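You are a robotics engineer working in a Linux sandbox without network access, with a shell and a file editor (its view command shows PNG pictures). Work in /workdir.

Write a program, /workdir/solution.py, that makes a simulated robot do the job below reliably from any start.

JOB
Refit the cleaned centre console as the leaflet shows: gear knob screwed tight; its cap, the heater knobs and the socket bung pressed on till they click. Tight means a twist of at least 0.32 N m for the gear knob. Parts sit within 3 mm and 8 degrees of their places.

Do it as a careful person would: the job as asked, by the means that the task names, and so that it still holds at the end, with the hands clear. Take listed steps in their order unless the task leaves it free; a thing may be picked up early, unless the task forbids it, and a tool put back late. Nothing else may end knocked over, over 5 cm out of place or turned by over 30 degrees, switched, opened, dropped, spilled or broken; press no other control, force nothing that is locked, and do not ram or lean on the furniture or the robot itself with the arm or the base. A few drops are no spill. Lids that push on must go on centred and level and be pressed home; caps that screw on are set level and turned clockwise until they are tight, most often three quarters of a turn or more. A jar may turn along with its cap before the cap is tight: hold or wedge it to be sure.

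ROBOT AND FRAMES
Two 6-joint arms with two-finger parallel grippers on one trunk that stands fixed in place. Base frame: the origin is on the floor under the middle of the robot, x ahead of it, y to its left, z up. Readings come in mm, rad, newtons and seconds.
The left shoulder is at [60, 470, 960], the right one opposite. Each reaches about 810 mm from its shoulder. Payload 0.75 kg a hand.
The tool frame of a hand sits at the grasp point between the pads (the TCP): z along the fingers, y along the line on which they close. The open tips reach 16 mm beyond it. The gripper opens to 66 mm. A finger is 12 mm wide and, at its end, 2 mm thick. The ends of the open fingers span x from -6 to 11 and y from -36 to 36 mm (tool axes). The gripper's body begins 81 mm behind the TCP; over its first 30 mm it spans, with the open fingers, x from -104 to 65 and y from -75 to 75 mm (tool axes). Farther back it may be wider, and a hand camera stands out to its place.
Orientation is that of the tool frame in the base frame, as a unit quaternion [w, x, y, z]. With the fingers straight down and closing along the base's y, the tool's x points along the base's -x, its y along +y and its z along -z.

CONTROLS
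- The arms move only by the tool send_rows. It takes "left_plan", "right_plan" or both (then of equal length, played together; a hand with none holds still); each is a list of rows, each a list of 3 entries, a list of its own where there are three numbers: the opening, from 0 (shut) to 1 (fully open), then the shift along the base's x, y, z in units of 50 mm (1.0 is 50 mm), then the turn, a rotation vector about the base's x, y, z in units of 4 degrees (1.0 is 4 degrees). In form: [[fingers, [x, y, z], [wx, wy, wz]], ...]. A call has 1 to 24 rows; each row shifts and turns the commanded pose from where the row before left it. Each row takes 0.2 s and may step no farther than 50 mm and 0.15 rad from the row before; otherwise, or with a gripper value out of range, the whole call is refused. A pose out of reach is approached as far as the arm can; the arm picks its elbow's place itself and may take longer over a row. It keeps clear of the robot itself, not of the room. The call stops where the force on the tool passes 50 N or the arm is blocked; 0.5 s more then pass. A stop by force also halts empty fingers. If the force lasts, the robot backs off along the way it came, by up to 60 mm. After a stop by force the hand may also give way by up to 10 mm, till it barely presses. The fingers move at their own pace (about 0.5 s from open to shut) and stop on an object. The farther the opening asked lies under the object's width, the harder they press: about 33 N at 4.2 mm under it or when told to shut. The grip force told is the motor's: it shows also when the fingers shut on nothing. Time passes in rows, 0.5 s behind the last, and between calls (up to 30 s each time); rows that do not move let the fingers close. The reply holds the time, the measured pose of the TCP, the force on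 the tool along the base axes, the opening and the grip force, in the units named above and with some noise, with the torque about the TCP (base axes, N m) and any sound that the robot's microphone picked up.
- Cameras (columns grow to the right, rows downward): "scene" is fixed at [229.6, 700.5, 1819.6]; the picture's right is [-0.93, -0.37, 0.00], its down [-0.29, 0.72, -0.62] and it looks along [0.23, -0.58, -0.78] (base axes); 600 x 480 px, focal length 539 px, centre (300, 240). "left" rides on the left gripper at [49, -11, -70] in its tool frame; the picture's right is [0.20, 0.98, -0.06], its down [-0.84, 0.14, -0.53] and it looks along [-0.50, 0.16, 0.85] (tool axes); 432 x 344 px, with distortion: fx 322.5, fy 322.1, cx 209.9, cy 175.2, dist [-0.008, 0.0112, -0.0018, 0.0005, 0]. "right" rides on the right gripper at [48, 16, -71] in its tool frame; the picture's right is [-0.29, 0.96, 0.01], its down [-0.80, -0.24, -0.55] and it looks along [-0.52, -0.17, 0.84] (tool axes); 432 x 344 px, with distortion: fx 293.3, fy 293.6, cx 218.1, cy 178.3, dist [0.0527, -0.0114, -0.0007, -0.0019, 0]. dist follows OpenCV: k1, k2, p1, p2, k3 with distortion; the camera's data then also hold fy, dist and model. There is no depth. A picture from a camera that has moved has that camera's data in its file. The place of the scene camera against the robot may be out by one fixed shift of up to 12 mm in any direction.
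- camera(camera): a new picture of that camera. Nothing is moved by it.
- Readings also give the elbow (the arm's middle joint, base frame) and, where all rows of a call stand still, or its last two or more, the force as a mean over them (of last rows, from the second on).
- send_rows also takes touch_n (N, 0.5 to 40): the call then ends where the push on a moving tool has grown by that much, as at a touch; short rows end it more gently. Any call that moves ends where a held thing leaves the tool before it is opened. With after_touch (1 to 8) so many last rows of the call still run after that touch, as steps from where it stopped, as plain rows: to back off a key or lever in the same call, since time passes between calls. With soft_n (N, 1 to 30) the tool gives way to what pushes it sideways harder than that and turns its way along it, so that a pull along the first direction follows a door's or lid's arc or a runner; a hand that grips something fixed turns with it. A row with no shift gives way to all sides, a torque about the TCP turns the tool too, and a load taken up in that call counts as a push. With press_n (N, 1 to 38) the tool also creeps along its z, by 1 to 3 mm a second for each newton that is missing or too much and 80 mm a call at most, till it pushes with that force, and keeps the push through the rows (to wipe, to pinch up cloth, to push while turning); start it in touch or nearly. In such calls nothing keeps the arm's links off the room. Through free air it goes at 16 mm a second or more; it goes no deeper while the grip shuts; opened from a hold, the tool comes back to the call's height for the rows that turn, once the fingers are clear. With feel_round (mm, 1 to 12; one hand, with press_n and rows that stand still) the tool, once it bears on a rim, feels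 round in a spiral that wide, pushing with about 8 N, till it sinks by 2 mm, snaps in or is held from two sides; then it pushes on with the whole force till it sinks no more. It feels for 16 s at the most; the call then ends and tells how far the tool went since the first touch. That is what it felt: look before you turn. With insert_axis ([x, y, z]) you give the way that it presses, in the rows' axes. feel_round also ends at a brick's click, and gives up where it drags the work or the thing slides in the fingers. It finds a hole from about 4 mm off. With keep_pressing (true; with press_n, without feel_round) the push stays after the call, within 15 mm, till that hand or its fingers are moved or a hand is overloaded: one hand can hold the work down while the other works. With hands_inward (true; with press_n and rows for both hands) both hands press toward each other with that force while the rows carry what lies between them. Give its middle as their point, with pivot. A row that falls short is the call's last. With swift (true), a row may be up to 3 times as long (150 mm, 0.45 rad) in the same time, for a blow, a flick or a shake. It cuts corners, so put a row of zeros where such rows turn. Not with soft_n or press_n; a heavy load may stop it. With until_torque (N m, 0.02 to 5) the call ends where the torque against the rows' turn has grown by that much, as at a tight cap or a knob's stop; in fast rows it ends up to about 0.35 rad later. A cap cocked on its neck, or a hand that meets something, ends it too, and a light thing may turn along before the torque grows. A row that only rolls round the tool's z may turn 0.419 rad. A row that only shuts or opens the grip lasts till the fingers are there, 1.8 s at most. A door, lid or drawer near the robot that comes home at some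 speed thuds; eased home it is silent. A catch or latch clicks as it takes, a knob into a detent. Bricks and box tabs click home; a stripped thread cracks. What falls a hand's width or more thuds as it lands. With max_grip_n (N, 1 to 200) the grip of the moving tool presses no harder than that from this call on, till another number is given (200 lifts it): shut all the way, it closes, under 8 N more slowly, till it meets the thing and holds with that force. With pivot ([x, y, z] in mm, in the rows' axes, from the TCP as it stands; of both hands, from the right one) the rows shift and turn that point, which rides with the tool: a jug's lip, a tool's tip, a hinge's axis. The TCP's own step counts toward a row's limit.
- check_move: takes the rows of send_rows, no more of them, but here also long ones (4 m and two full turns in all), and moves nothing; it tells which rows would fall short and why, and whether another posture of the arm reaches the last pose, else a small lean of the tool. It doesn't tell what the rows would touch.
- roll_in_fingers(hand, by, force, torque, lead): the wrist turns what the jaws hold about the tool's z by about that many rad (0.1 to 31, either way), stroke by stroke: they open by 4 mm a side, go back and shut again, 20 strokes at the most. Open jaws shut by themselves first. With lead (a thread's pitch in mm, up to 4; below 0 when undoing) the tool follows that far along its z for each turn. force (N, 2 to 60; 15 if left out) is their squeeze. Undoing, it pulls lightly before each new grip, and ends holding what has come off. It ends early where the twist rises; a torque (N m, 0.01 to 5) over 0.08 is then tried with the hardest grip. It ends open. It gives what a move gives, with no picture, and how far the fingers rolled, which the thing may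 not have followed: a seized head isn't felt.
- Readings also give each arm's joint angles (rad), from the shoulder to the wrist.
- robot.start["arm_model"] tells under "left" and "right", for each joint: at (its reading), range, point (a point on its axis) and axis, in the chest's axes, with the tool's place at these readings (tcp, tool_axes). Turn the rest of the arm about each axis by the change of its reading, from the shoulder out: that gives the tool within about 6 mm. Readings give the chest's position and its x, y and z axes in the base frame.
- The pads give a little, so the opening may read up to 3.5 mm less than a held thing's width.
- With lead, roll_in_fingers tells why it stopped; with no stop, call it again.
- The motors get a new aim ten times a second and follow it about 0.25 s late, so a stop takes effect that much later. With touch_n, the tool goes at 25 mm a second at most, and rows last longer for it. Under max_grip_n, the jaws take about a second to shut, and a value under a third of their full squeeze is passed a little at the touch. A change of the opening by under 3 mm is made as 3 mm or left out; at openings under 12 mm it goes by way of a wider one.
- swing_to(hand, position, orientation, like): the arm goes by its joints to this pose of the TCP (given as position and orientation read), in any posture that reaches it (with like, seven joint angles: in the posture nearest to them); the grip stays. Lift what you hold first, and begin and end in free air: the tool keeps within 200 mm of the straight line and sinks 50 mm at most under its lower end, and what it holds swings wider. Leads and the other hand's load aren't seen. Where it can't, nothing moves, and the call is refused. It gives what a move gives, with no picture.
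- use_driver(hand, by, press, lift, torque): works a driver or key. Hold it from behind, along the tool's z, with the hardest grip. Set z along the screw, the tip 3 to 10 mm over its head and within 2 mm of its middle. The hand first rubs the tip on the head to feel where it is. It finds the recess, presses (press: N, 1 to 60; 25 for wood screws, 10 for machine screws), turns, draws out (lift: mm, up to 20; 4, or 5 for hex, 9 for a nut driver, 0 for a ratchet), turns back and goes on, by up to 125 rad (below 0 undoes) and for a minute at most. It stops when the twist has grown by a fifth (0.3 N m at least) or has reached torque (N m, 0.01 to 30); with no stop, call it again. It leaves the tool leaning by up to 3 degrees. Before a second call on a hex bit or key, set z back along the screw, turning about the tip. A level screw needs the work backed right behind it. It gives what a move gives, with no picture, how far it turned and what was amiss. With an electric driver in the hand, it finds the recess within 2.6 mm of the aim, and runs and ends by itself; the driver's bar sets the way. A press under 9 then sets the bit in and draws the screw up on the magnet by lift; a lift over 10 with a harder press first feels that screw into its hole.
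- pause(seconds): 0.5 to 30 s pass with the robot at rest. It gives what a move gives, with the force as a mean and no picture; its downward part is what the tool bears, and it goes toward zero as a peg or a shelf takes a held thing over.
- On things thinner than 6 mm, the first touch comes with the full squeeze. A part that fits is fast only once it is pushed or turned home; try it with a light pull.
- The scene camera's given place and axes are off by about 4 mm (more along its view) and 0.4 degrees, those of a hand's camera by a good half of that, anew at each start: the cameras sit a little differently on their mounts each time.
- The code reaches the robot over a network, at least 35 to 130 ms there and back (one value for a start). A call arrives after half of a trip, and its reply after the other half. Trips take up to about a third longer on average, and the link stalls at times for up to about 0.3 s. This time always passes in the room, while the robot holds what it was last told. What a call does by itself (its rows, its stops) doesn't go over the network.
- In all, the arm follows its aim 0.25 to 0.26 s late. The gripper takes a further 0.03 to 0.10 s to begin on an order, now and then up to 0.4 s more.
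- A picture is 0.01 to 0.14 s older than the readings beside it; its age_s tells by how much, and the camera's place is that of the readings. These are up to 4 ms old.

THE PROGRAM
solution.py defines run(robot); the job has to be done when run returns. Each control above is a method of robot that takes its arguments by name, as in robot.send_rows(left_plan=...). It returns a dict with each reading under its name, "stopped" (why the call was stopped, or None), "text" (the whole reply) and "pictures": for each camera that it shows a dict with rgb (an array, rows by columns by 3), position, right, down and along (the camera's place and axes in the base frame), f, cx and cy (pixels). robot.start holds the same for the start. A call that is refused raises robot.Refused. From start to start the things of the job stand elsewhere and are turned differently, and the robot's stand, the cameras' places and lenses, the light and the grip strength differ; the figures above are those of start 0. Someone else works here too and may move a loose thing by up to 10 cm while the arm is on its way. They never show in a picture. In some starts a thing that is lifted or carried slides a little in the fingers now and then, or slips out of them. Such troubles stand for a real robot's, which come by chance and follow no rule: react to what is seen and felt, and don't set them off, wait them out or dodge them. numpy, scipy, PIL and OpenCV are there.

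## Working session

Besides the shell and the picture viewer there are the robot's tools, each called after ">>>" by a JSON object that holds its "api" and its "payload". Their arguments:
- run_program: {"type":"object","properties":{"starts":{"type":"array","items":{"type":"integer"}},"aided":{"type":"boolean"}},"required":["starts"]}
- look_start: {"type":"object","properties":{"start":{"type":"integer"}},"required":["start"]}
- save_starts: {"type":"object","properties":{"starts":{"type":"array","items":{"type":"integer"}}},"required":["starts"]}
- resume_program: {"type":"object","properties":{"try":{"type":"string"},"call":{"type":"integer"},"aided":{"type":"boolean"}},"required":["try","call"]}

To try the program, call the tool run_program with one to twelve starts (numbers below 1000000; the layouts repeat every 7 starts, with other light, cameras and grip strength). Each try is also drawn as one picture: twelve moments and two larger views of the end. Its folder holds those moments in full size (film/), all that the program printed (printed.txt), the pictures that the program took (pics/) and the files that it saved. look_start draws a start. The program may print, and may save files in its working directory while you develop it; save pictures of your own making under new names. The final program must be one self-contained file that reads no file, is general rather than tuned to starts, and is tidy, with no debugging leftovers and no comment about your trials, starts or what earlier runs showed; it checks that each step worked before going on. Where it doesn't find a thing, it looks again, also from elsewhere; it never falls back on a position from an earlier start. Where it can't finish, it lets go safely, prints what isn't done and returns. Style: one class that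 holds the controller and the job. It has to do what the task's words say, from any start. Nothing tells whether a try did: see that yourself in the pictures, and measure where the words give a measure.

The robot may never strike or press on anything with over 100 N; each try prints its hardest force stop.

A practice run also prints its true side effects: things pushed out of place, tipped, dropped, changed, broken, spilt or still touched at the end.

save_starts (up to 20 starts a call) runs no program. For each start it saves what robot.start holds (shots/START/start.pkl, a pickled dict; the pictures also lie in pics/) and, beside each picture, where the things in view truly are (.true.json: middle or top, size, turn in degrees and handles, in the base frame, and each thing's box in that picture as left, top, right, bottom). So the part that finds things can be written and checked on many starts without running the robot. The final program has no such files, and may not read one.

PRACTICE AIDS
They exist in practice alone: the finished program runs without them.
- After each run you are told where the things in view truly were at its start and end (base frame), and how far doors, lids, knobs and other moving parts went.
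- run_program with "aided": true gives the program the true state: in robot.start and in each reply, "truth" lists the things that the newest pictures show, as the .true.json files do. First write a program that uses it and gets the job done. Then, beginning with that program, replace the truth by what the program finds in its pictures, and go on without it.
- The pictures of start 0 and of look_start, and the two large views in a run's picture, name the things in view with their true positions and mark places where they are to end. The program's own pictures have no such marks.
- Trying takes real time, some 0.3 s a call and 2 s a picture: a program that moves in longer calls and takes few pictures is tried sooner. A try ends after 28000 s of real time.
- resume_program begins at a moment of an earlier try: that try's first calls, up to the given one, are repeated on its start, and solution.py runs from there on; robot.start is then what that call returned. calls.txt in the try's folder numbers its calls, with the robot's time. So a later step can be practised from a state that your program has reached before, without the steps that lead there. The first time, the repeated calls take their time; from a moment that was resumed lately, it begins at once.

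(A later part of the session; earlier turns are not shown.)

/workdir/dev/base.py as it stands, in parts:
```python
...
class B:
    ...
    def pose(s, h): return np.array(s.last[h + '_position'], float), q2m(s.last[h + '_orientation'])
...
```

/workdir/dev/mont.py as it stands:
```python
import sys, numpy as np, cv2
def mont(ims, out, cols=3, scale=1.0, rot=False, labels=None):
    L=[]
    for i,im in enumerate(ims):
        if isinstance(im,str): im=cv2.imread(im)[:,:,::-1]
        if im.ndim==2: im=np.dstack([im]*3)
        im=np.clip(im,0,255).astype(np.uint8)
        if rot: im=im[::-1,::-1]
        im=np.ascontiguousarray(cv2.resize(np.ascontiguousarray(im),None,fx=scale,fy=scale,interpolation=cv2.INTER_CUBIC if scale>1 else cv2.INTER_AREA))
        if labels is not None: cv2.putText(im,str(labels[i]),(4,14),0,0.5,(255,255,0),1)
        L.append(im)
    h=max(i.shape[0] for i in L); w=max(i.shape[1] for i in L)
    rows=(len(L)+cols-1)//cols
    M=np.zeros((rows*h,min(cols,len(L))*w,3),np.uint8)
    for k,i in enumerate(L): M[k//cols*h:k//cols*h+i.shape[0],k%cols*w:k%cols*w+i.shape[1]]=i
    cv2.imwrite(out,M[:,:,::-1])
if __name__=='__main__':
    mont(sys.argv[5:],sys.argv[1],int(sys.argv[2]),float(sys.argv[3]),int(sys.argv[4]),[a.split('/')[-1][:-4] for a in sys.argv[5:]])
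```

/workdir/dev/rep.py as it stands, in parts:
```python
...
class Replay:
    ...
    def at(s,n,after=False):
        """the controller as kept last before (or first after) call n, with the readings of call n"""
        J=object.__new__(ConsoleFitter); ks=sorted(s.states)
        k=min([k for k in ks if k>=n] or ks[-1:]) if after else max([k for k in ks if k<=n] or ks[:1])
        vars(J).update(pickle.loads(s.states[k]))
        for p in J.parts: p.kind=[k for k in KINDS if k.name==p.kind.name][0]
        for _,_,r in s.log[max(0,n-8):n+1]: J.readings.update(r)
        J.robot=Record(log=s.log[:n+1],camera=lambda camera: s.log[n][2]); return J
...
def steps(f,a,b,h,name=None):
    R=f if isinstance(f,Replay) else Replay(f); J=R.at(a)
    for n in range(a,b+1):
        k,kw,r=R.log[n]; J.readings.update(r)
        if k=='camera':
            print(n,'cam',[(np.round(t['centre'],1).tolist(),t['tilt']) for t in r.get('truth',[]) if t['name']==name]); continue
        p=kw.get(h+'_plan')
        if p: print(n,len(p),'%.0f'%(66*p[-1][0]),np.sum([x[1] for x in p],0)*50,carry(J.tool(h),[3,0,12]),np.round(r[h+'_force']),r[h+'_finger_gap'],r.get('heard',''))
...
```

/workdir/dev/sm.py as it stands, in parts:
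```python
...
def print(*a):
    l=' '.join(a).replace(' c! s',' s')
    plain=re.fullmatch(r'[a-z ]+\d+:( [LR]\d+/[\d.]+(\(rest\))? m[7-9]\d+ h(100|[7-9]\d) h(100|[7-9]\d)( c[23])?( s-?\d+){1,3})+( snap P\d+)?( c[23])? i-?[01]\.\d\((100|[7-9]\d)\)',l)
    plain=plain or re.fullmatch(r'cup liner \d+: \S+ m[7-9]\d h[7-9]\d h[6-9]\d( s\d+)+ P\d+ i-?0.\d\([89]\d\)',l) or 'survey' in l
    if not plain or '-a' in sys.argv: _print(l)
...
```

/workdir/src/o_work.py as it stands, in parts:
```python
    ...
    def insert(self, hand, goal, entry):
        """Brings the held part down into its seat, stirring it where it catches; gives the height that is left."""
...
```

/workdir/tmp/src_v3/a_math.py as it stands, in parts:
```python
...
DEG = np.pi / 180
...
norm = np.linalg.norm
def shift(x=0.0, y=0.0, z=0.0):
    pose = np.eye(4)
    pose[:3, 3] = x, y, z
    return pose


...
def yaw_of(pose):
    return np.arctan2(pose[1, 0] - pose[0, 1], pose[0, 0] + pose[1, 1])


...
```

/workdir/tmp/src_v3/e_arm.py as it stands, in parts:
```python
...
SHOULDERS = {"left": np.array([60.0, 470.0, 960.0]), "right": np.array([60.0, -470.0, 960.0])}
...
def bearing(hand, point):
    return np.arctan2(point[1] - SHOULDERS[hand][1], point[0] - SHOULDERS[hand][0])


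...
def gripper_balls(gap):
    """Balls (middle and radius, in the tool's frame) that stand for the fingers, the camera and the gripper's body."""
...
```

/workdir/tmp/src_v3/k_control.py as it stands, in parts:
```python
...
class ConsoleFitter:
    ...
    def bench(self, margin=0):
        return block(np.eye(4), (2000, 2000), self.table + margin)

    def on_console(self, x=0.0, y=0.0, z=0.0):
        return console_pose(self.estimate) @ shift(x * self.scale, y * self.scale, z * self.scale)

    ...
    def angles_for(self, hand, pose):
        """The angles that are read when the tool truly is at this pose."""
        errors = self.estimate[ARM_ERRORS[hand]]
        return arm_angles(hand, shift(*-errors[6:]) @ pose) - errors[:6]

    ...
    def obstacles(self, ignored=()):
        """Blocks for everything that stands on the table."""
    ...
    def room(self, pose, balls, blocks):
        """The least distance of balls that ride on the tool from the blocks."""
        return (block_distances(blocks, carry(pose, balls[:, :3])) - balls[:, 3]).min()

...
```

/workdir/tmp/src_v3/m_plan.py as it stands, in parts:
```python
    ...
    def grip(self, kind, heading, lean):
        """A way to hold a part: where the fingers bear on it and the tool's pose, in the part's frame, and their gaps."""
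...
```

```bash
cd /workdir; sed -n 176,225p src/c_vision.py; cat > tmp/t34.py <<'E'
import sys; sys.path.insert(0,'dev')
from rep import *
R=Replay('028_start27')
steps(R,757,787,'right','gear gaiter')
ims=[cv2.imread(f'/workdir/runs/028_start27/o{n}.jpg') for n in ('0753h','0784h')]
cv2.imwrite('/workdir/tmp/a.jpg',np.hstack(ims))
E
python tmp/t34.py; for f in $(cd runs; ls -d 027_* 028_*); do python dev/sm.py -a $f | grep -E "^(gaiter|collar)" | cut -c1-100 | tr '\n' ' '; echo; done
```

```text
def best_places(views, outline, rests, places, width, count):
    """The few poses, well apart, at which a model matches the views best."""
    scores = sweep(views, outline, rests, places, width)
    poses = []
    for _ in range(count):
        rest, place = np.unravel_index(scores.argmax(), scores.shape)
        poses.append(shift(*places[place]) @ rests[rest])
        scores[:, norm(places - places[place], axis=1) < 18] = -1
    return poses


def search_edges(view, outline, poses, radius, count=3, free=None):
    """Slides the outlines of some poses over the picture; gives the best few, swung about the camera to match."""
    width = 2 if radius < 25 else 3
    steps = np.arange(-(radius // width), radius // width + 1) * width
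    shifts = np.array([s for s in itertools.product(steps, steps) if np.hypot(*s) <= radius], float)
    size = np.array(view.free.shape[::-1])
    found = []
    for pose in poses:
        edges = outline(inverse(pose)[:3, 3])
        pixels, normals = edge_pixels(view, pose, edges)
        near = np.flatnonzero(((pixels > -radius) & (pixels < size + radius)).all(1))
        if len(near) < 8:
            continue
        near = near[::1 + len(near) // 250]
        match, shown = match_edges(view, pixels[near] + shifts[:, None], normals[near], edges[near], width, free)
        scores = match - 0.2 * shown
        middle = np.clip(np.median(pixels[near], axis=0), 0, size)
        for _ in range(count):
            best = scores.argmax()
            old, new = rays(view, [middle, middle + shifts[best]])
            found.append((scores[best], as_pose([0, 0, 0, *np.cross(old, new)]) @ pose))
            scores[norm(shifts - shifts[best], axis=1) < 3 * width] = -1
    return [pose for _, pose in sorted(found, key=lambda item: -item[0])[:count]]


def best_fit(view, outline, poses, covariance, radius, count=2, free=None, reaches=(8, 5, 3, 2)):
    """The best fit within a radius (pixels) of some poses, of which the first is the expected one."""
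    starts = search_edges(view, outline, poses, radius, count, free) or poses[:1]
    return max((fit_edges(view, outline, start, covariance, reaches, poses[0], free) for start in starts),
               key=lambda fit: fit.count * fit.support)


def settled(view, pose, height):
    """A pose moved along the line of sight to a height, and how much larger the thing is if it stands there."""
    sight = pose[:3, 3] - view.pose[:3, 3]
    gain = (height - view.pose[2, 3]) / sight[2]
    return shift(*(gain - 1) * sight) @ pose, gain


757 1 0 [0.76 0.26 9.07] [522.64   1.62 900.51] [16. 18. -1.] 23.2 
758 1 0 [ 0.77 -0.46 -5.9 ] [523.47   2.07 899.9 ] [13. 15. -0.] 23.2 
759 1 0 [ 0.18 -0.88 -6.34] [523.98  -0.3  891.81] [15. 16. -0.] 23.2 
760 1 0 [-0.24  0.78 -2.19] [524.     0.31 889.23] [14. 16.  0.] 23.2 
761 1 0 [-0.23  0.38 -1.42] [523.05   0.17 888.98] [ 2.  3. -3.] 23.2 
762 1 0 [ 0.43  0.37 -1.14] [523.37   0.96 886.27] [14. 15. -1.] 23.2 
763 1 0 [ 0.   0.  -3.5] [524.4    1.47 885.85] [13. 14. -1.] 23.2 
764 1 0 [-0.47 -0.48 -3.93] [524.08   1.26 884.06] [10. 12. -2.] 23.2 
765 1 0 [-0.28 -0.37 -3.79] [523.97   0.3  880.87] [11. 13. -1.] 23.2 
766 1 0 [ 0.   0.  -3.5] [523.6   -0.13 878.87] [11. 13. -0.] 23.2 
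767 1 0 [ 0.  0. -8.] [523.55  -1.46 869.95] [11. 11. -0.] 23.2 
768 1 0 [-0.06  1.01 -7.54] [525.2    0.32 871.11] [3. 6. 2.] 23.2 
769 9 0 [ 0. -0.  0.] [523.1   -2.96 864.83] [ -9. -10.  -1.] 23.2 
770 1 0 [ 0.12  1.78 -2.58] [525.16   1.59 867.94] [7. 8. 1.] 23.2 
771 1 0 [-1.06 -0.94 -4.4 ] [524.52   1.86 867.19] [0. 1. 2.] 23.2 
772 9 0 [ 0. -0. -0.] [524.62  -0.47 863.92] [3. 3. 2.] 23.2 
773 1 0 [-0.83  0.3  -3.7 ] [522.93   1.34 863.85] [0. 1. 2.] 23.2 
774 1 0 [ 0.21 -0.84 -3.82] [523.44   1.82 862.92] [1. 2. 3.] 23.2 
775 1 0 [-0.13 -1.11 -4.09] [523.25   0.26 858.5 ] [-2. -1.  2.] 23.2 
776 1 0 [ 0.  0. -8.] [523.81   0.17 850.51] [2. 2. 3.] 23.2 
777 1 0 [ 0.  0. -8.] [523.99   0.8  848.05] [-0. -0.  8.] 23.2 
778 1 0 [ 0.  0. -8.] [524.9    1.73 845.34] [-1. -1. 11.] 23.2 
779 9 0 [ 0.  0. -0.] [523.81   1.42 841.3 ] [-7. -6.  6.] 22.9 
780 1 0 [-0.52 -0.89 -4.13] [523.75   1.41 841.26] [-11. -10.   8.] 22.9 
781 1 0 [-0.41 -0.96 -4.11] [523.85   1.41 841.16] [-10. -11.  10.] 22.9 
782 9 0 [0. 0. 0.] [524.43   1.99 840.96] [-7. -6.  9.] 22.9 
783 2 0 [ 5.4   3.43 40.46] [523.89  -0.84 855.48] [-11. -10.  -1.] 22.9 
784 cam [([522.0, -4.0, 837.0], 19)]
785 3 37 [0. 0. 0.] [524.75  -1.31 857.49] [-8. -8. -1.] 36.9 
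786 4 37 [-13.21 -17.38  45.85] [513.22 -14.4  893.97] [12. 14. -0.] 36.9 
787 4 66 [ -7.8  -12.14  -1.36] [505.02 -27.02 893.58] [12. 14. -1.] 66.0 
gaiter 577: R36/2.7 m87 h84 h73 s84 s46 s5 s0 i-0.2(83) collar 625: L44/5.4 m82 h79 h74 s-1 i-0.3(74) 
gaiter 857: R8/0.5 m88 h91 h92 s-0 i-0.3(76) collar 894: L40/5.5(rest) m93 h76 h85 s-1 R8/2.1 m93 h89 h88 s-0 i0.2(70) 
gaiter 789: R36/2.5 m88 h74 h76 s4 s-1 i-0.2(78) collar 837: L24/3.7 m97 h96 h95 s-1 i-0.0(72) 
gaiter 652: R28/1.7 m22!654 SEARCH654 R28/1.6 m84 h82 h83 s0 i0.2(68) collar 696: L20/3.0 m98 h98 h92 s10 s1 i0.3(69) 
gaiter 673: R28/1.8 m96 h86 h86 s68 s5 s-0 i0.3(84) collar 716: L28/3.8 m92 h97 h93 s8 s-0 i0.2(77) 
gaiter 675: R28/1.9 m93 h72 h81 s5 s-0 i0.4(84) collar 715: L40/5.1 m93 h88 h87 s10 s0 i1.0(76) 
gaiter 607: R12/0.5 m96 h87 h86 s76 s-0 i-0.3(84) collar 651: L40/5.7 m83 h73 h74 s-1 i0.4(70) 
gaiter 615: R36/2.7 m87 h67 h63 s62 s59 s53 s5 s-1 i0.1(78) collar 675: L44/6.3 m86 h84~4 h82 s-0 i-0.2(74) 
gaiter 831: R8/0.5 m89 h91 h90 s-0 i0.3(81) collar 867: L40/6.0(rest) m84 h80~4 h91~5/t4 s0 R8/2.3 m94 h87 h90 s0 i-0.1(75) 
gaiter 682: R36/2.5 m86 h79 h78 s4 s-0 i-0.4(80) collar 731: L24/3.8 m04!735 SEARCH735 L24/3.3 m97 h94 h93 s-1 i0.1(75) 
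gaiter 693: R28/1.7 m86 h79 h82 s1 i0.4(73) collar 730: L20/3.1 m99 h94 h91~3 s0 i0.2(74) 
gaiter 735: R28/1.8 m85 h82 h86 s59 s56 s34 s30 h40!784/t19 SEARCH787 
gaiter 668: R28/1.9 m90 h81 h89 s-0 i0.1(81) collar 710: L40/4.9 m91 h69 h75 s30 s28 h74 s10 s0 i0.4(76) 

gaiter 585: R36/2.6 m82 h74 h72 s40 s5 s-0 i0.3(77) collar 641: L44/6.3 m81 h87~3 h80 s9 s-1 i0.1(77) 
gaiter 1025: R4/0.3 m87 h93 h95 s0 i-0.1(74) collar 1061: L40/5.2(rest) m93 h72 h79 s-0 R4/2.1 m91 h84 h84 s-0 c3 i0.1(75) 

gaiter 692: R28/1.7 m86 h88 h87 s-0 i0.6(78) collar 738: L20/3.1 m98 h94 h84 s0 i0.6(69) 
gaiter 776: R28/1.9 m80 h70 h83 s2 P24 c3 i2.4(55)/t5 P31 iinf(66)@848/t5 R28/2.0 m87/t5 h67/t4 h83  collar 961: L32/3.9 m80 creep!976 L32/3.8 m83 creep!993 L32/3.8 m82 creep!1010 L32/3.8 m84 h66~3 h73 
```

View /workdir/tmp/a.jpg

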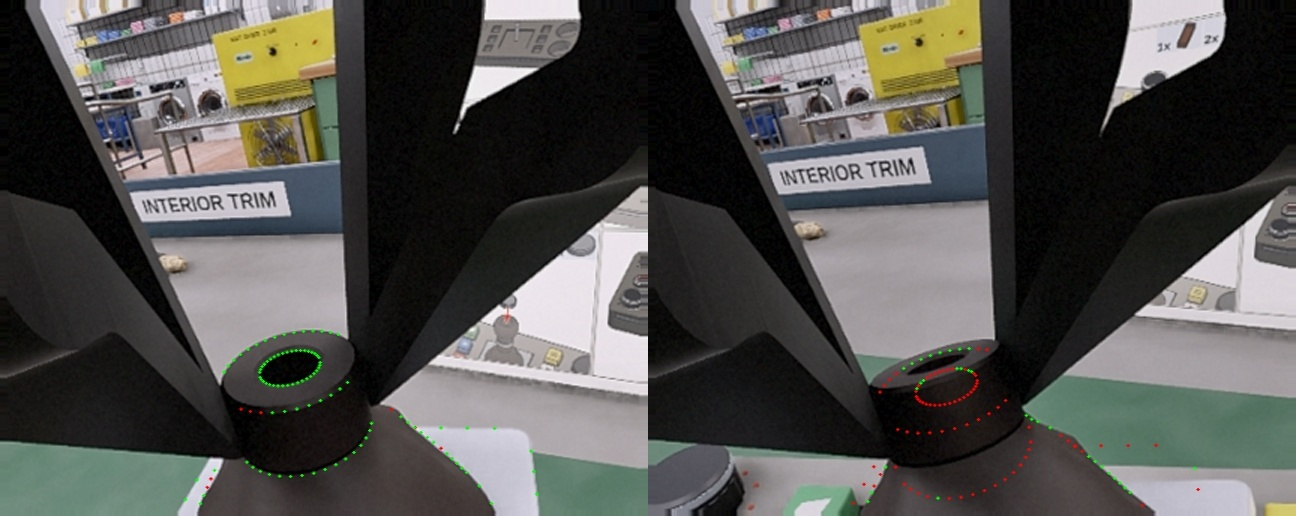

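```bash
cd /workdir; tail -8 runs/028_start32/trace.txt | cut -c1-150; cat > tmp/t32.py <<'E'
import sys; sys.path.insert(0,'dev')
from rep import *
np.set_printoptions(precision=2)
for f in ('028_start32','028_start25'):
    R=Replay(f); n=[int(l.split()[3]) for l in R.trace if l.startswith('PART heater')][1]; J=R.at(n)
    part=[p for p in J.parts if not p.fitted][0]; print(part.name,part.pose[:3,3],[norm((part.pose[:3,3]-s)[:2]) for s in SHOULDERS.values()])
    seat=J.on_console(*part.seat); print(seat[:3,3],[norm((seat[:3,3]-s)[:2]) for s in SHOULDERS.values()])
    print([(p.name,p.pose[:2,3].round().tolist()) for p in J.parts if norm((p.pose-part.pose)[:2,3])<150])
    blocks=J.obstacles([part])+[J.bench()]; hand='left'
    for lean in (28,32,36,40,44,48,52,56):
      for dh in (-15,0,15):
        g=J.grip(part.kind,bearing(hand,part.pose[:3,3])-yaw_of(part.pose)+dh*DEG,lean*DEG); first=part.pose@g.pose; balls=gripper_balls(g.loose)
        P=[shift(z=4)@first,first@shift(z=-15),first@shift(z=-30)]
        rooms=[min(J.room(p,balls,[b]) for p in P) for b in blocks]; i=np.argmin(rooms)
        if J.angles_for(hand,P[0])[2]>.5: print(lean,dh,J.angles_for(hand,P[0]),'room %.1f'%rooms[i],blocks[i].round().tolist())
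E
python tmp/t32.py; ls runs/028_start32 runs/028_start32/film | grep -v "^o0"
```

```text
    sink 435 7 left 1.5 [ 2.  -0.1] [-3.  1. 12.]
    insert 435 left 1.5
      ! 438 None snap
    press 438 dz -0.8 [-10.   6.  17.]
    console 446 True [-0.1 -0.5 -0.1] sup 0.91 n 69 
    inspect 446 0.8 [-0.1  1.7  0.8] lean 0 0.93 0.93 0.33 0.90 0.90 0.68 seen 1.00 TRUE-est [-1.4 -0.6 -0.2] tilt 0
PART heater knob 446 clock 633.4
NOTE noroute
heater knob [681.71 163.78 741.89] [np.float64(693.02913423261), np.float64(887.8028932946265)]
[511.18 160.27 784.94] [np.float64(547.2638942471579), np.float64(775.1138626905969)]
[('green switch', [589.0, 90.0]), ('blue switch', [549.0, 98.0]), ('socket bung', [559.0, 151.0]), ('heater knob', [608.0, 142.0]), ('heater knob', [682.0, 164.0])]
28 0 [-0.48  1.24  0.52  0.03  0.9  -0.01] room -3.4 [608.0, 142.0, -1.0, 0.0, 0.0, 17.0, 805.0]
32 -15 [-0.43  1.18  0.66 -0.2   0.79  0.43] room -4.8 [528.0, -9.0, -2.0, 182.0, 66.0, 12.0, 785.0]
32 0 [-0.48  1.15  0.72  0.03  0.72 -0.01] room -6.4 [608.0, 142.0, -1.0, 0.0, 0.0, 17.0, 805.0]
32 15 [-0.52  1.18  0.66  0.27  0.79 -0.44] room -6.0 [608.0, 142.0, -1.0, 0.0, 0.0, 17.0, 805.0]
36 -15 [-0.42  1.13  0.8  -0.28  0.64  0.51] room -6.8 [528.0, -9.0, -2.0, 182.0, 66.0, 12.0, 785.0]
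36 0 [-0.48  1.1   0.86  0.03  0.57 -0.01] room -9.3 [608.0, 142.0, -1.0, 0.0, 0.0, 17.0, 805.0]
36 15 [-0.53  1.13  0.8   0.35  0.64 -0.52] room -9.6 [608.0, 142.0, -1.0, 0.0, 0.0, 17.0, 805.0]
40 -15 [-0.42  1.09  0.91 -0.4   0.52  0.63] room -9.0 [528.0, -9.0, -2.0, 182.0, 66.0, 12.0, 785.0]
40 0 [-0.48  1.06  0.96  0.03  0.43 -0.01] room -12.9 [608.0, 142.0, -1.0, 0.0, 0.0, 17.0, 805.0]
40 15 [-0.54  1.09  0.91  0.47  0.52 -0.64] room -7.2 [608.0, 142.0, -1.0, 0.0, 0.0, 17.0, 805.0]
44 -15 [-0.41  1.06  1.   -0.58  0.41  0.8 ] room -10.9 [528.0, -9.0, -2.0, 182.0, 66.0, 12.0, 785.0]
44 0 [-0.48  1.04  1.05  0.04  0.29 -0.01] room -14.8 [608.0, 142.0, -1.0, 0.0, 0.0, 17.0, 805.0]
44 15 [-0.54  1.06  1.    0.64  0.42 -0.82] room -13.8 [559.0, 151.0, -2.0, 0.0, 0.0, 12.0, 799.0]
48 -15 [-0.4   1.05  1.07 -0.84  0.33  1.07] room -11.8 [528.0, -9.0, -2.0, 182.0, 66.0, 12.0, 785.0]
48 0 [-0.48  1.03  1.12  0.04  0.17 -0.02] room -16.9 [559.0, 151.0, -2.0, 0.0, 0.0, 12.0, 799.0]
48 15 [-0.55  1.05  1.07  0.91  0.34 -1.08] room -19.6 [528.0, -9.0, -2.0, 182.0, 66.0, 12.0, 785.0]
52 -15 [-0.4   1.04  1.13 -1.22  0.29  1.45] room -12.6 [528.0, -9.0, -2.0, 182.0, 66.0, 12.0, 785.0]
52 0 [-0.48  1.02  1.18  0.1   0.04 -0.07] room -17.3 [559.0, 151.0, -2.0, 0.0, 0.0, 12.0, 799.0]
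52 15 [-0.56  1.04  1.13  1.28  0.29 -1.46] room -26.4 [528.0, -9.0, -2.0, 182.0, 66.0, 12.0, 785.0]
56 -15 [-0.39  1.04  1.18 -1.64  0.3   1.87] room -13.2 [528.0, -9.0, -2.0, 182.0, 66.0, 12.0, 785.0]
56 0 [-0.48  1.02  1.23  3.14  0.1  -3.12] room -23.9 [528.0, -9.0, -2.0, 182.0, 66.0, 12.0, 785.0]
56 15 [-0.56  1.04  1.17  1.69  0.3  -1.87] room -28.8 [528.0, -9.0, -2.0, 182.0, 66.0, 12.0, 785.0]
heater knob [589.84 263.31 742.57] [np.float64(568.7279234773019), np.float64(904.6927292378001)]
[508.69 159.2  787.3 ] [np.float64(545.821114628042), np.float64(772.7975526545606)]
[('socket bung', [556.0, 150.0]), ('heater knob', [605.0, 141.0]), ('heater knob', [590.0, 263.0]), ('collar', [651.0, 394.0])]
28 -15 [-0.34  0.75  1.53 -0.33  0.43  0.6 ] room 7.7 [0.0, 0.0, 0.0, 2000.0, 2000.0, 0.0, 744.0]
28 0 [-0.39  0.74  1.55  0.03  0.37 -0.01] room 7.7 [0.0, 0.0, 0.0, 2000.0, 2000.0, 0.0, 744.0]
28 15 [-0.44  0.75  1.53  0.39  0.43 -0.62] room 7.7 [0.0, 0.0, 0.0, 2000.0, 2000.0, 0.0, 744.0]
32 -15 [-0.33  0.73  1.59 -0.51  0.33  0.79] room 7.7 [0.0, 0.0, 0.0, 2000.0, 2000.0, 0.0, 744.0]
32 0 [-0.39  0.72  1.62  0.03  0.25 -0.01] room 7.7 [0.0, 0.0, 0.0, 2000.0, 2000.0, 0.0, 744.0]
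32 15 [-0.45  0.73  1.59  0.57  0.33 -0.8 ] room 7.7 [0.0, 0.0, 0.0, 2000.0, 2000.0, 0.0, 744.0]
36 -15 [-0.32  0.72  1.65 -0.82  0.26  1.1 ] room 7.7 [0.0, 0.0, 0.0, 2000.0, 2000.0, 0.0, 744.0]
36 0 [-0.39  0.71  1.68  0.04  0.13 -0.01] room 7.7 [0.0, 0.0, 0.0, 2000.0, 2000.0, 0.0, 744.0]
36 15 [-0.46  0.72  1.65  0.88  0.26 -1.11] room 7.7 [0.0, 0.0, 0.0, 2000.0, 2000.0, 0.0, 744.0]
40 -15 [-0.31  0.72  1.7  -1.28  0.22  1.57] room 7.7 [0.0, 0.0, 0.0, 2000.0, 2000.0, 0.0, 744.0]
40 0 [-0.39  0.71  1.73  0.1   0.02 -0.07] room 7.7 [0.0, 0.0, 0.0, 2000.0, 2000.0, 0.0, 744.0]
40 15 [-0.47  0.72  1.7   1.34  0.23 -1.58] room 7.7 [0.0, 0.0, 0.0, 2000.0, 2000.0, 0.0, 744.0]
44 -15 [-0.3   0.72  1.75 -1.77  0.25  2.06] room 7.7 [0.0, 0.0, 0.0, 2000.0, 2000.0, 0.0, 744.0]
44 0 [-0.39  0.71  1.78  3.16  0.11 -3.14] room 7.7 [0.0, 0.0, 0.0, 2000.0, 2000.0, 0.0, 744.0]
44 15 [-0.48  0.72  1.75  1.83  0.25 -2.07] room 7.7 [0.0, 0.0, 0.0, 2000.0, 2000.0, 0.0, 744.0]
48 -15 [-0.29  0.73  1.79 -2.11  0.31  2.4 ] room 7.7 [0.0, 0.0, 0.0, 2000.0, 2000.0, 0.0, 744.0]
48 0 [-0.39  0.72  1.82  3.17  0.23 -3.14] room 7.7 [0.0, 0.0, 0.0, 2000.0, 2000.0, 0.0, 744.0]
48 15 [-0.49  0.73  1.79  2.17  0.32 -2.41] room 7.7 [0.0, 0.0, 0.0, 2000.0, 2000.0, 0.0, 744.0]
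52 -15 [-0.29  0.74  1.82 -2.31  0.4   2.61] room 7.7 [0.0, 0.0, 0.0, 2000.0, 2000.0, 0.0, 744.0]
52 0 [-0.39  0.73  1.85  3.17  0.34 -3.14] room 7.7 [0.0, 0.0, 0.0, 2000.0, 2000.0, 0.0, 744.0]
52 15 [-0.49  0.74  1.82  2.37  0.41 -2.62] room 7.7 [0.0, 0.0, 0.0, 2000.0, 2000.0, 0.0, 744.0]
56 -15 [-0.28  0.76  1.85 -2.43  0.5   2.74] room 7.7 [0.0, 0.0, 0.0, 2000.0, 2000.0, 0.0, 744.0]
56 0 [-0.39  0.75  1.88  3.17  0.46 -3.14] room 7.7 [0.0, 0.0, 0.0, 2000.0, 2000.0, 0.0, 744.0]
56 15 [-0.5   0.76  1.85  2.49  0.5  -2.74] room 7.7 [0.0, 0.0, 0.0, 2000.0, 2000.0, 0.0, 744.0]
runs/028_start32:
calls.txt
film
film.png
log.pkl
pics
printed.txt
solution.py
states.pkl
trace.txt

runs/028_start32/film:
00_0s.png
01_24s.png
02_55s.png
03_80s.png
04_108s.png
05_138s.png
06_211s.png
07_263s.png
08_331s.png
09_421s.png
10_525s.png
11_643s.png
```

```bash
cd /workdir; cat > tmp/t32.py <<'E'
import sys; sys.path.insert(0,'dev')
from rep import *
R=Replay('028_start34'); r=R.log[110][2]; print(r['pictures'],len(r['truth']))
steps(R,96,131,'left','centre console')
print(); steps(R,480,513,'left','centre console')
E
python tmp/t32.py; for f in $(cd runs; ls -d 027_* 028_*); do python dev/sm.py -a $f | grep -E " c([4-9]|[1-9][0-9]) " | cut -c1-170 | sed "s/^/${f: -2} /"; done
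```

```text
{} 16
96 cam [([533.0, -30.0, 785.0], 0)]
97 1 0 [ 0.28 -1.13 -4.39] [530.62  78.72 801.29] [ 3. -2.  3.] 23.5 
98 1 0 [-0.77 -0.79 -2.25] [529.63  78.91 797.86] [-4.  2.  3.] 23.5 
99 1 0 [-0.14 -0.89  0.23] [529.53  78.91 797.56] [-3.  2.  3.] 23.5 
100 1 0 [-0.08 -0.88  0.24] [529.63  77.73 797.18] [-2.  2.  3.] 23.5 
101 1 0 [ 0.   0.  -3.5] [529.73  77.42 794.68] [-2.  2.  3.] 23.5 
102 1 0 [ 0.   0.  -3.5] [529.84  77.19 793.98] [-2.  2.  5.] 23.5 
103 1 0 [-0.25  0.22 -3.58] [529.77  77.26 789.07] [ 1. -2.  3.] 23.5 
104 1 0 [ 0.   0.  -3.5] [529.88  77.03 786.16] [ 2. -1.  3.] 23.5 
105 1 0 [ 0.   0.  -3.5] [530.01  77.01 784.98] [ 1. -1.  6.] 23.5 
106 1 0 [ 0.   0.  -3.5] [530.95  75.93 784.94] [ 4. -3.  8.] 23.2 
107 1 0 [-0.87  0.93 -3.8 ] [531.05  75.82 784.94] [-10.   8.  10.] 23.2 
108 9 0 [ 0. -0. -0.] [532.18  75.37 784.67] [-12.   8.  10.] 23.5 
109 9 0 [-0. -0.  0.] [533.52  74.89 784.72] [ 8. -6. 10.] 23.2 
110 9 0 [0. 0. 0.] [534.25  74.48 785.06] [-0.  0.  7.] 23.5 
111 9 0 [0. 0. 0.] [535.2   74.62 784.89] [ 4. -3.  8.] 23.5 
112 2 0 [ 0. -0. -0.] [535.18  74.64 784.88] [ 4. -3.  8.] 23.5 
113 2 0 [-2.37  2.02 -6.56] [534.57  74.89 784.96] [-5.  3. 11.] 23.5 
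114 2 0 [-2.42  2.04 -6.39] [534.57  74.89 784.96] [-0. -0. 13.] 23.5 
115 2 0 [-2.48  2.1  -6.44] [534.57  74.99 784.96] [ 9. -8. 17.] 23.5 
116 2 0 [-2.54  2.14 -6.39] [534.57  74.99 784.96] [ 4. -4. 19.] 23.5 
117 2 0 [-2.59  2.18 -6.34] [534.57  74.99 785.06] [-10.   6.  22.] 23.5 
118 2 0 [-2.65  2.22 -6.19] [534.57  75.09 785.05] [-0.  0. 25.] 23.5 
119 2 0 [-2.68  2.28 -6.24] [534.58  75.09 785.06] [-9.  6. 29.] 23.5 
120 2 0 [-2.78  2.29 -6.16] [534.58  75.2  785.06] [10. -8. 32.] 23.5 
121 2 0 [-2.81  2.34 -6.12] [534.58  75.3  785.15] [-2.  2. 35.] 23.5 
122 2 0 [-2.86  2.37 -5.96] [534.58  75.3  785.15] [-13.   8.  36.] 23.5 
123 9 0 [0. 0. 0.] [534.67  75.29 785.15] [-12.   8.  38.] 23.5 
124 3 0 [ 20.08 -16.83  46.62] [534.56  74.98 784.95] [ 0. -0. 15.] 23.5 
125 2 0 [ 5.64 -4.79 15.2 ] [534.56  74.88 784.85] [ 4. -2.  9.] 23.5 
126 2 0 [ 2.29 -1.96  6.51] [534.56  74.9  784.85] [ 9. -6.  7.] 23.2 
127 2 0 [ 1.07 -0.92  3.12] [534.35  75.   784.84] [10. -7.  6.] 23.2 
128 3 37 [0. 0. 0.] [533.01  73.89 784.93] [ 4. -3.  6.] 37.3 
129 5 37 [ 1.39 11.3  55.64] [529.97  86.29 821.76] [ 15. -11.  -4.] 37.3 
130 3 66 [-4.74 11.8   4.51] [525.16  99.3  827.18] [ 15. -12.  -2.] 66.0 
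131 cam [([539.0, -32.0, 785.0], 0)]

480 cam [([547.0, -31.0, 785.0], 0)]
481 1 0 [ 0.9  -0.33 -5.85] [489.85 113.12 801.24] [-2.  2.  3.] 21.6 
482 1 0 [ 1.12 -0.42 -1.59] [491.11 112.23 799.61] [-1.  1.  2.] 21.6 
483 1 0 [ 0.26  0.16 -1.49] [491.21 112.34 798.09] [-2.  2.  2.] 21.6 
484 1 0 [ 0.   0.  -3.5] [491.95 111.97 795.22] [0. 2. 4.] 21.6 
485 1 0 [-0.23  0.28 -3.57] [492.29 111.71 793.26] [ 3. -1.  4.] 21.6 
486 1 0 [ 0.   0.  -3.5] [492.4  111.81 791.86] [-2.  3.  6.] 21.6 
487 1 0 [ 0.   0.  -3.5] [492.84 111.67 791.09] [-1.  2.  9.] 21.6 
488 1 0 [-0.76  0.43 -3.66] [493.48 111.1  790.04] [ 0.  1. 11.] 21.6 
489 1 0 [-1.16  0.76 -3.74] [493.6  111.16 786.44] [-2.  3. 11.] 21.6 
490 1 0 [-1.2   0.76 -3.74] [493.67 111.1  786.11] [-7.  7. 12.] 21.6 
491 9 0 [-0.  0.  0.] [493.88 110.96 785.43] [ 1. -0. 12.] 21.6 
492 9 0 [ 0. -0.  0.] [493.89 110.97 785.23] [-2.  2. 14.] 21.6 
493 9 0 [ 0. -0.  0.] [493.88 110.45 785.23] [-6.  6. 11.] 21.6 
494 9 0 [ 0.  0. -0.] [494.82 108.86 784.8 ] [-3.  2. 10.] 21.6 
495 2 0 [ 0. -0. -0.] [494.82 108.86 784.8 ] [-2.  2.  9.] 21.6 
496 2 0 [-2.38  1.95 -5.42] [494.82 108.96 784.8 ] [ 5. -3. 14.] 21.6 
497 2 0 [-2.42  1.98 -5.38] [494.71 109.08 784.89] [-1.  2. 14.] 21.6 
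498 2 0 [-2.44  2.01 -5.24] [494.71 109.18 784.88] [ 2. -3. 18.] 21.6 
499 2 0 [-2.5   2.05 -5.28] [494.71 109.28 784.79] [-4.  3. 22.] 21.6 
500 2 0 [-2.55  2.07 -5.32] [494.5  109.6  784.57] [ 6. -5. 23.] 21.6 
501 2 0 [-2.56  2.1  -5.38] [494.1  110.01 782.85] [-2.  2. 26.] 21.9 
502 2 0 [-2.65  2.18 -6.78] [494.1  110.12 782.95] [ 0.  0. 30.] 21.9 
503 2 0 [-2.65  2.17 -4.97] [494.1  110.12 783.05] [ 4. -2. 32.] 21.9 
504 2 0 [-2.69  2.2  -4.93] [494.21 110.22 783.05] [-5.  4. 36.] 21.9 
505 2 0 [-2.75  2.21 -4.97] [494.11 110.22 783.05] [ 3. -1. 39.] 21.9 
506 9 0 [ 0.  0. -0.] [494.21 110.22 783.05] [ 6. -4. 40.] 21.6 
507 3 0 [ 20.7  -16.94  40.97] [493.99 109.94 782.74] [-1.  4. 16.] 21.6 
508 2 0 [ 5.73 -4.69 12.96] [493.88 109.73 782.74] [-4.  4.  9.] 21.6 
509 2 0 [ 2.03 -1.66  4.79] [493.77 109.85 782.72] [-7.  6.  6.] 21.6 
510 3 35 [0. 0. 0.] [494.3  110.65 782.74] [ 3. -2.  8.] 34.5 
511 4 35 [ 0.29  6.78 56.53] [487.63 115.93 821.55] [12. -9. -4.] 34.7 
512 3 66 [-9.1   9.29  4.61] [478.17 124.16 826.92] [ 12. -10.  -3.] 65.8 
513 cam [([548.0, -35.0, 785.0], 0)]
16  c17 c5 c12 survey 75 [580.6 -65.1 787.7] k 1.057 141s
17  c14 c3 c15 survey 98 [ 522.4 -181.1  777.4] k 0.948 173s
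17 heater knob 708: L20/2.2 m89 h93~2 h89 s11 s2 snap P22 c4 i0.0(96)
17 gear knob 962: R8/0.3 m86 h80 h80 s-1 screw983 .................... c4 i-0.7(80)
18  c15 c2 c5 survey 81 [525.   -9.9 785.6] k 0.968 128s
18 yellow switch 176: L0/0.2(rest) m87 h97 h98 s-0 R24/2.5 m96 h96 h93 s12 s0 c4 i0.3(99)
19  c25 c2 c4 survey 83 [497.  -24.7 793.2] k 0.972 153s
20  c29 c4 c10 survey 82 [533.5 -31.3 771.8] k 0.932 149s
21  c7 c3 survey 84 [547.8 -68.4 789.4] k 1.078 150s
21 socket bung 389: L40/3.2(rest) m91 h87 h72 s1 L8/0.9 m91 h83 h91 s10 s5 snap P21 c5 i-0.1(96)
22  c10 c10 c16 survey 73 [ 508.4 -118.5  774.1] k 0.985 145s
23  c19 c4 c12 survey 76 [580.8 -64.3 788. ] k 1.059 170s
24  c8 c4 c19 survey 84 [ 521.9 -181.7  777.5] k 0.946 244s
25  c6 c2 c6 survey 80 [524.5 -10.7 786. ] k 0.968 230s
26  c19 c5 c2 survey 86 [497.7 -24.8 792.4] k 0.971 229s
27  c34 c10 c8 survey 86 [532.1 -31.  772.3] k 0.932 229s
27 coin holder 661: R12/1.4 m80 h86 h89 s-1 c5 iinf(87)@702 R12/2.5 m92 h92 h93 s-1 i-0.2(93)
28  c9 c2 c2 survey 74 [547.6 -69.  789.5] k 1.079 218s
28 heater knob 481: L16/1.4 m94 h94 h93 s2 snap P25 c6 i0.2(95)
29  c19 c7 c4 c3 c14 survey 82 [ 507.4 -119.6  774.7] k 0.982 213s
29 socket bung 338: L8/1.0 m87 h89 h89 s12 s4 P37 c4 i0.6(95) s5 snap P10 i0.3(95)
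30  c19 c2 c6 survey 84 [581.5 -64.2 787.6] k 1.058 247s
31  c16 c10 c3 c14 survey 91 [ 522.6 -180.7  777.6] k 0.948 258s
31 cup liner 695: R0/1.3 m90 h84 h87 s31 P37 i12.0(95)@751 P33 i11.2(95)@780 P35 i9.9(75)@807 R0/1.3 m85 h88 h64/t6 c! c25 s14 s12 s2 P46 c7 i8.4(89)@870 P30 i5.2(94)@902 P3
32  c11 c2 c5 survey 81 [524.3 -10.3 785.4] k 0.970 248s
33  c24 c5 c7 survey 86 [497.6 -24.1 793. ] k 0.970 240s
34  c11 c9 c5 c3 c13 c3 survey 81 [531.7 -31.9 773.4] k 0.926 245s
34 green switch 81: L16/2.0 m93 h87 h87 c2 s3 P38 c9 c4 i0.1(88)
34 red switch 211: L8/1.6 m86 h89 h82 s13 s3 P40 c4 i0.3(95)
34 socket bung 464: L12/1.2 m87 h90~2 h85 c2 s5 P40 c5 i0.8(95) s9 snap P16 i-0.4(95)
34 collar 961: L32/3.9 m80 creep!976 L32/3.8 m83 creep!993 L32/3.8 m82 creep!1010 L32/3.8 m84 h66~3 h73 c7 s27 h38!1050/t19 SEARCH1053
```

```bash
cd /workdir; for f in $(cd runs; ls -d 027_* 028_*); do python dev/sm.py -a $f | grep -E "^cup" | cut -c14-250 | sed -E "s/ [mh][0-9]+//g" | tr '\n' ' ' | sed "s/^/${f: -2} /"; echo; done; cat > tmp/t32.py <<'E'
import sys; sys.path.insert(0,'dev')
from rep import *
R=Replay('028_start31')
steps(R,714,780,'right','cup liner')
E
python tmp/t32.py
```

```text
16 : R20/2.9 s-0 i0.4(94) : R4/1.4 s-0 i0.4(96) 
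17 : R0/1.3 s0 i0.2(92) : R0/1.4 s18 s15 s11 s1 i0.2(90) 
18 : R8/2.0 s32 s29 P42 i-0.2(88) : R0/1.3 s32 s24 s21 P43 i0.1(93) 
19 : R4/1.7 s31 s29 P37 i0.2(95) : R0/1.3 s28 s25 P43 i0.2(94) 
20 : R24/3.2 s31 P38 i-0.3(92) : R4/1.7 s32 P39 i-0.3(95) 
21 : R16/2.6 s0 i-0.0(83) : R0/1.2 s36 s0 i0.1(92) 
22 : R4/1.6 s32 s30 P42 i0.1(96) : R0/1.3 s32 s30 P44 i0.3(94) 
23 : R20/2.8 s-0 i0.3(87) : R4/1.5 s-0 i0.2(95) 
24 : R0/1.3 s30 s28 P43 i0.0(93) : R0/1.3 s30 P43 i0.1(92) 
25 : R8/1.9 s30 P38 i-0.0(90) : R0/1.3 s22 s14 s11 s4 s0 i-0.1(96) 
26 : R4/1.7 s28 P35 i0.8(96) : R0/1.3 s30 s28 P35 i8.4(95)@617 P32 i1.6(91) 
27 : R20/3.2 s0 i0.1(96) : R4/1.6 s10 s-1 i0.7(96) 
28 : R16/2.6 s0 i-0.0(90) : R0/1.2 s-0 i0.2(94) 
29 : R4/1.6 s33 P40 i0.9(95) : R0/1.3 s31 P35 i-0.2(90) 
30 : R20/2.9 s-0 i0.0(94) : R0/1.4 s35 s-0 i0.1(92) 
31 : R0/1.3 s31 P37 i12.0(95)@751 P33 i11.2(95)@780 P35 i9.9(75)@807 R0/1.3/t6 c! c25 s14 s12 s2 P46 c7 i8.4(89)@870 P30 i5.2(94)@902 P32 i0.4(94) : R0/1.3 s31 P40 i0.3(95) 

33 : R4/1.7 s31 s27 s25 P39 i-0.2(93) : R0/1.3 s32 P40 i0.1(92) 
34 : R24/3.3 s30 P40 i-0.2(85) : R4/1.8 s30 s27 P39 i0.1(94) 
714 2 53 [ 4.34  1.94 -8.1 ] [ 548.09 -280.01  827.49] [-13.  -6.   1.] 33.7 
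715 cam [([369.0, -329.0, 758.0], 0), ([546.0, -281.0, 812.0], 0)]
716 1 53 [ 0.3   0.23 -5.54] [ 548.37 -279.7   822.48] [-13.  -6.   1.] 33.7 
717 1 53 [ 0.    0.   -2.53] [ 549.86 -279.06  821.3 ] [-6. -3.  3.] 34.0 
718 1 53 [-0.9  -0.43 -1.8 ] [ 550.62 -278.12  819.11] [4. 2. 2.] 34.0 
719 1 53 [-1.5  -1.05  0.04] [ 548.72 -279.27  819.19] [-2. -2.  0.] 34.0 
720 1 53 [-0.1  -0.25 -3.49] [ 549.56 -279.6   818.29] [-1.  0.  4.] 34.0 
721 1 53 [-0.61 -0.02 -3.49] [ 548.3  -280.12  814.97] [-4. -1.  2.] 34.0 
722 1 53 [ 0.14  0.25 -3.51] [ 548.92 -279.71  813.17] [ 4. -0.  7.] 34.0 
723 1 53 [ 0.   0.  -3.5] [ 549.12 -279.61  812.97] [ 3.  1. 10.] 34.0 
724 1 53 [ 0.   0.  -3.5] [ 549.22 -279.61  812.97] [ 0. -1. 13.] 34.0 
725 9 53 [ 0. -0.  0.] [ 549.31 -279.32  812.78] [-3. -2. 14.] 34.0 
726 9 53 [ 0. -0.  0.] [ 549.61 -279.02  811.37] [-6. -2. 10.] 34.0 
727 9 53 [ 0. -0. -0.] [ 550.13 -278.63  810.07] [ 0. -2.  8.] 34.3 
728 9 53 [ 0. -0.  0.] [ 549.68 -278.54  808.96] [-1. -1.  8.] 34.3 
729 2 53 [0. 0. 0.] [ 549.68 -278.54  808.96] [-0. -1.  8.] 34.3 
730 2 53 [-1.91 -0.72 -4.7 ] [ 549.8  -278.52  808.97] [-1. -1. 11.] 34.3 
731 2 53 [-1.96 -0.74 -4.66] [ 549.9  -278.52  808.87] [ 2. -0. 13.] 34.3 
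732 2 53 [-1.99 -0.76 -4.75] [ 550.35 -278.31  807.67] [ 0.  0. 17.] 34.3 
733 2 53 [-2.11 -0.8  -5.82] [ 550.22 -278.11  805.47] [-1. -2. 18.] 34.3 
734 2 53 [-0.05 -0.02 -2.19] [ 550.22 -278.11  805.37] [-2. -1. 21.] 34.3 
735 2 53 [-2.11 -0.8  -4.69] [ 550.42 -278.18  804.67] [ 0.  0. 23.] 34.3 
736 2 53 [-2.17 -0.87 -5.25] [ 550.33 -278.28  802.67] [ 3.  0. 24.] 34.3 
737 2 53 [-0.09 -0.04 -1.97] [ 550.43 -278.38  801.07] [ 3.  1. 25.] 34.3 
738 2 53 [-2.29 -0.88 -6.11] [ 550.23 -278.37  797.66] [ 5.  1. 26.] 34.3 
739 2 53 [-0.17 -0.09 -3.34] [ 550.46 -278.46  796.57] [ 2.  0. 29.] 34.3 
740 2 53 [-2.38 -0.92 -5.58] [ 550.44 -278.57  796.46] [-5. -3. 31.] 34.3 
741 2 53 [-2.29 -0.89 -4.56] [ 550.44 -278.57  796.16] [-7. -4. 35.] 34.3 
742 2 53 [-2.38 -0.92 -4.72] [ 550.54 -278.88  795.76] [-2. -1. 37.] 34.3 
743 9 53 [0. 0. 0.] [ 550.14 -278.81  794.45] [-3. -2. 37.] 34.3 
744 2 53 [15.96  6.1  32.08] [ 549.94 -278.69  794.25] [ 5.  2. 14.] 34.3 
745 2 53 [4.41 1.69 9.92] [ 549.93 -278.59  794.25] [-1. -0.  9.] 34.3 
746 2 53 [1.62 0.62 3.79] [ 549.89 -278.58  794.16] [11.  4.  7.] 34.3 
747 2 53 [1.03 0.39 2.43] [ 549.89 -278.48  794.26] [-5. -3.  4.] 34.3 
748 3 19 [0. 0. 0.] [ 548.92 -278.9   793.65] [1. 0. 2.] 19.7 
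749 5 19 [ 4.94  1.98 58.59] [ 548.62 -278.46  832.34] [ 0.  0. -5.] 19.7 
750 3 66 [-12.21  -9.58   4.1 ] [ 539.82 -282.14  842.69] [14.  6. -3.] 66.0 
751 cam [([369.0, -329.0, 758.0], 0), ([547.0, -280.0, 779.0], 3)]
752 3 19 [ 13.57   3.51 -27.11] [ 550.48 -279.6   825.6 ] [-14.  -4.   1.] 19.0 
753 1 19 [ 0.15  0.57 -6.03] [ 551.47 -278.89  821.19] [-10.  -3.   2.] 19.0 
754 1 19 [-0.55  0.11 -5.99] [ 554.09 -277.29  818.91] [0. 1. 3.] 19.0 
755 1 19 [-2.2  -0.83 -5.88] [ 552.86 -278.03  813.  ] [1. 1. 4.] 19.0 
756 1 19 [-1.59 -0.47 -5.91] [ 550.51 -278.77  806.48] [-3. -1.  2.] 19.0 
757 1 19 [-0.23 -0.12 -5.99] [ 550.78 -278.47  800.56] [2. 1. 3.] 19.0 
758 1 19 [-0.54 -0.34 -3.78] [ 549.87 -279.41  796.85] [1. 1. 2.] 19.0 
759 1 19 [ 0.02  0.21 -1.56] [ 549.77 -279.41  795.75] [2. 2. 3.] 19.0 
760 1 19 [ 0.06  0.2  -1.51] [ 549.97 -279.41  794.75] [1. 0. 4.] 19.0 
761 3 53 [0. 0. 0.] [ 549.74 -279.3   794.25] [-5. -2.  5.] 34.3 
762 2 53 [0. 0. 0.] [ 549.74 -279.3   794.25] [-4. -2.  5.] 34.3 
763 2 53 [-1.87 -0.7  -4.65] [ 549.74 -279.29  794.25] [-9. -2.  7.] 34.3 
764 2 53 [-1.91 -0.71 -4.63] [ 549.74 -279.38  794.25] [-7. -2. 11.] 34.3 
765 2 53 [-1.95 -0.74 -4.6 ] [ 549.84 -279.38  794.25] [-5. -2. 16.] 34.3 
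766 2 53 [-1.99 -0.75 -4.59] [ 549.84 -279.48  794.25] [-4. -2. 17.] 34.3 
767 2 53 [-2.03 -0.76 -4.56] [ 549.87 -279.47  794.26] [ 3.  2. 21.] 34.3 
768 2 53 [-2.1  -0.78 -4.52] [ 549.87 -279.47  794.26] [-7. -3. 25.] 34.3 
769 2 53 [-2.11 -0.79 -4.51] [ 549.87 -279.27  794.36] [ 8.  3. 30.] 34.3 
770 2 53 [-2.14 -0.8  -4.39] [ 549.77 -279.36  794.36] [-10.  -3.  30.] 34.3 
771 2 53 [-2.18 -0.85 -4.44] [ 549.77 -279.36  794.26] [-11.  -4.  32.] 34.3 
772 2 53 [-2.23 -0.84 -4.52] [ 549.77 -279.34  794.06] [-4. -2. 36.] 34.3 
773 9 53 [ 0.  0. -0.] [ 549.57 -279.37  793.35] [-13.  -6.  33.] 34.3 
774 2 53 [13.32  5.   28.21] [ 549.44 -279.16  793.15] [-4. -1. 17.] 34.3 
775 2 53 [ 5.12  1.93 12.12] [ 549.42 -279.17  793.15] [-4.  0.  9.] 34.3 
776 2 53 [1.6  0.6  3.97] [ 549.42 -279.17  793.15] [-5. -2.  7.] 34.3 
777 3 19 [0. 0. 0.] [ 548.4  -279.6   788.54] [5. 3. 2.] 19.7 
778 5 19 [ 8.06  3.54 60.18] [ 551.1  -277.55  831.52] [ 0.  1. -6.] 19.7 
779 4 66 [-13.11  -8.23   4.52] [ 542.38 -283.78  842.05] [16.  7. -2.] 65.6 
780 cam [([369.0, -329.0, 758.0], 0), ([547.0, -280.0, 778.0], 3)]
```

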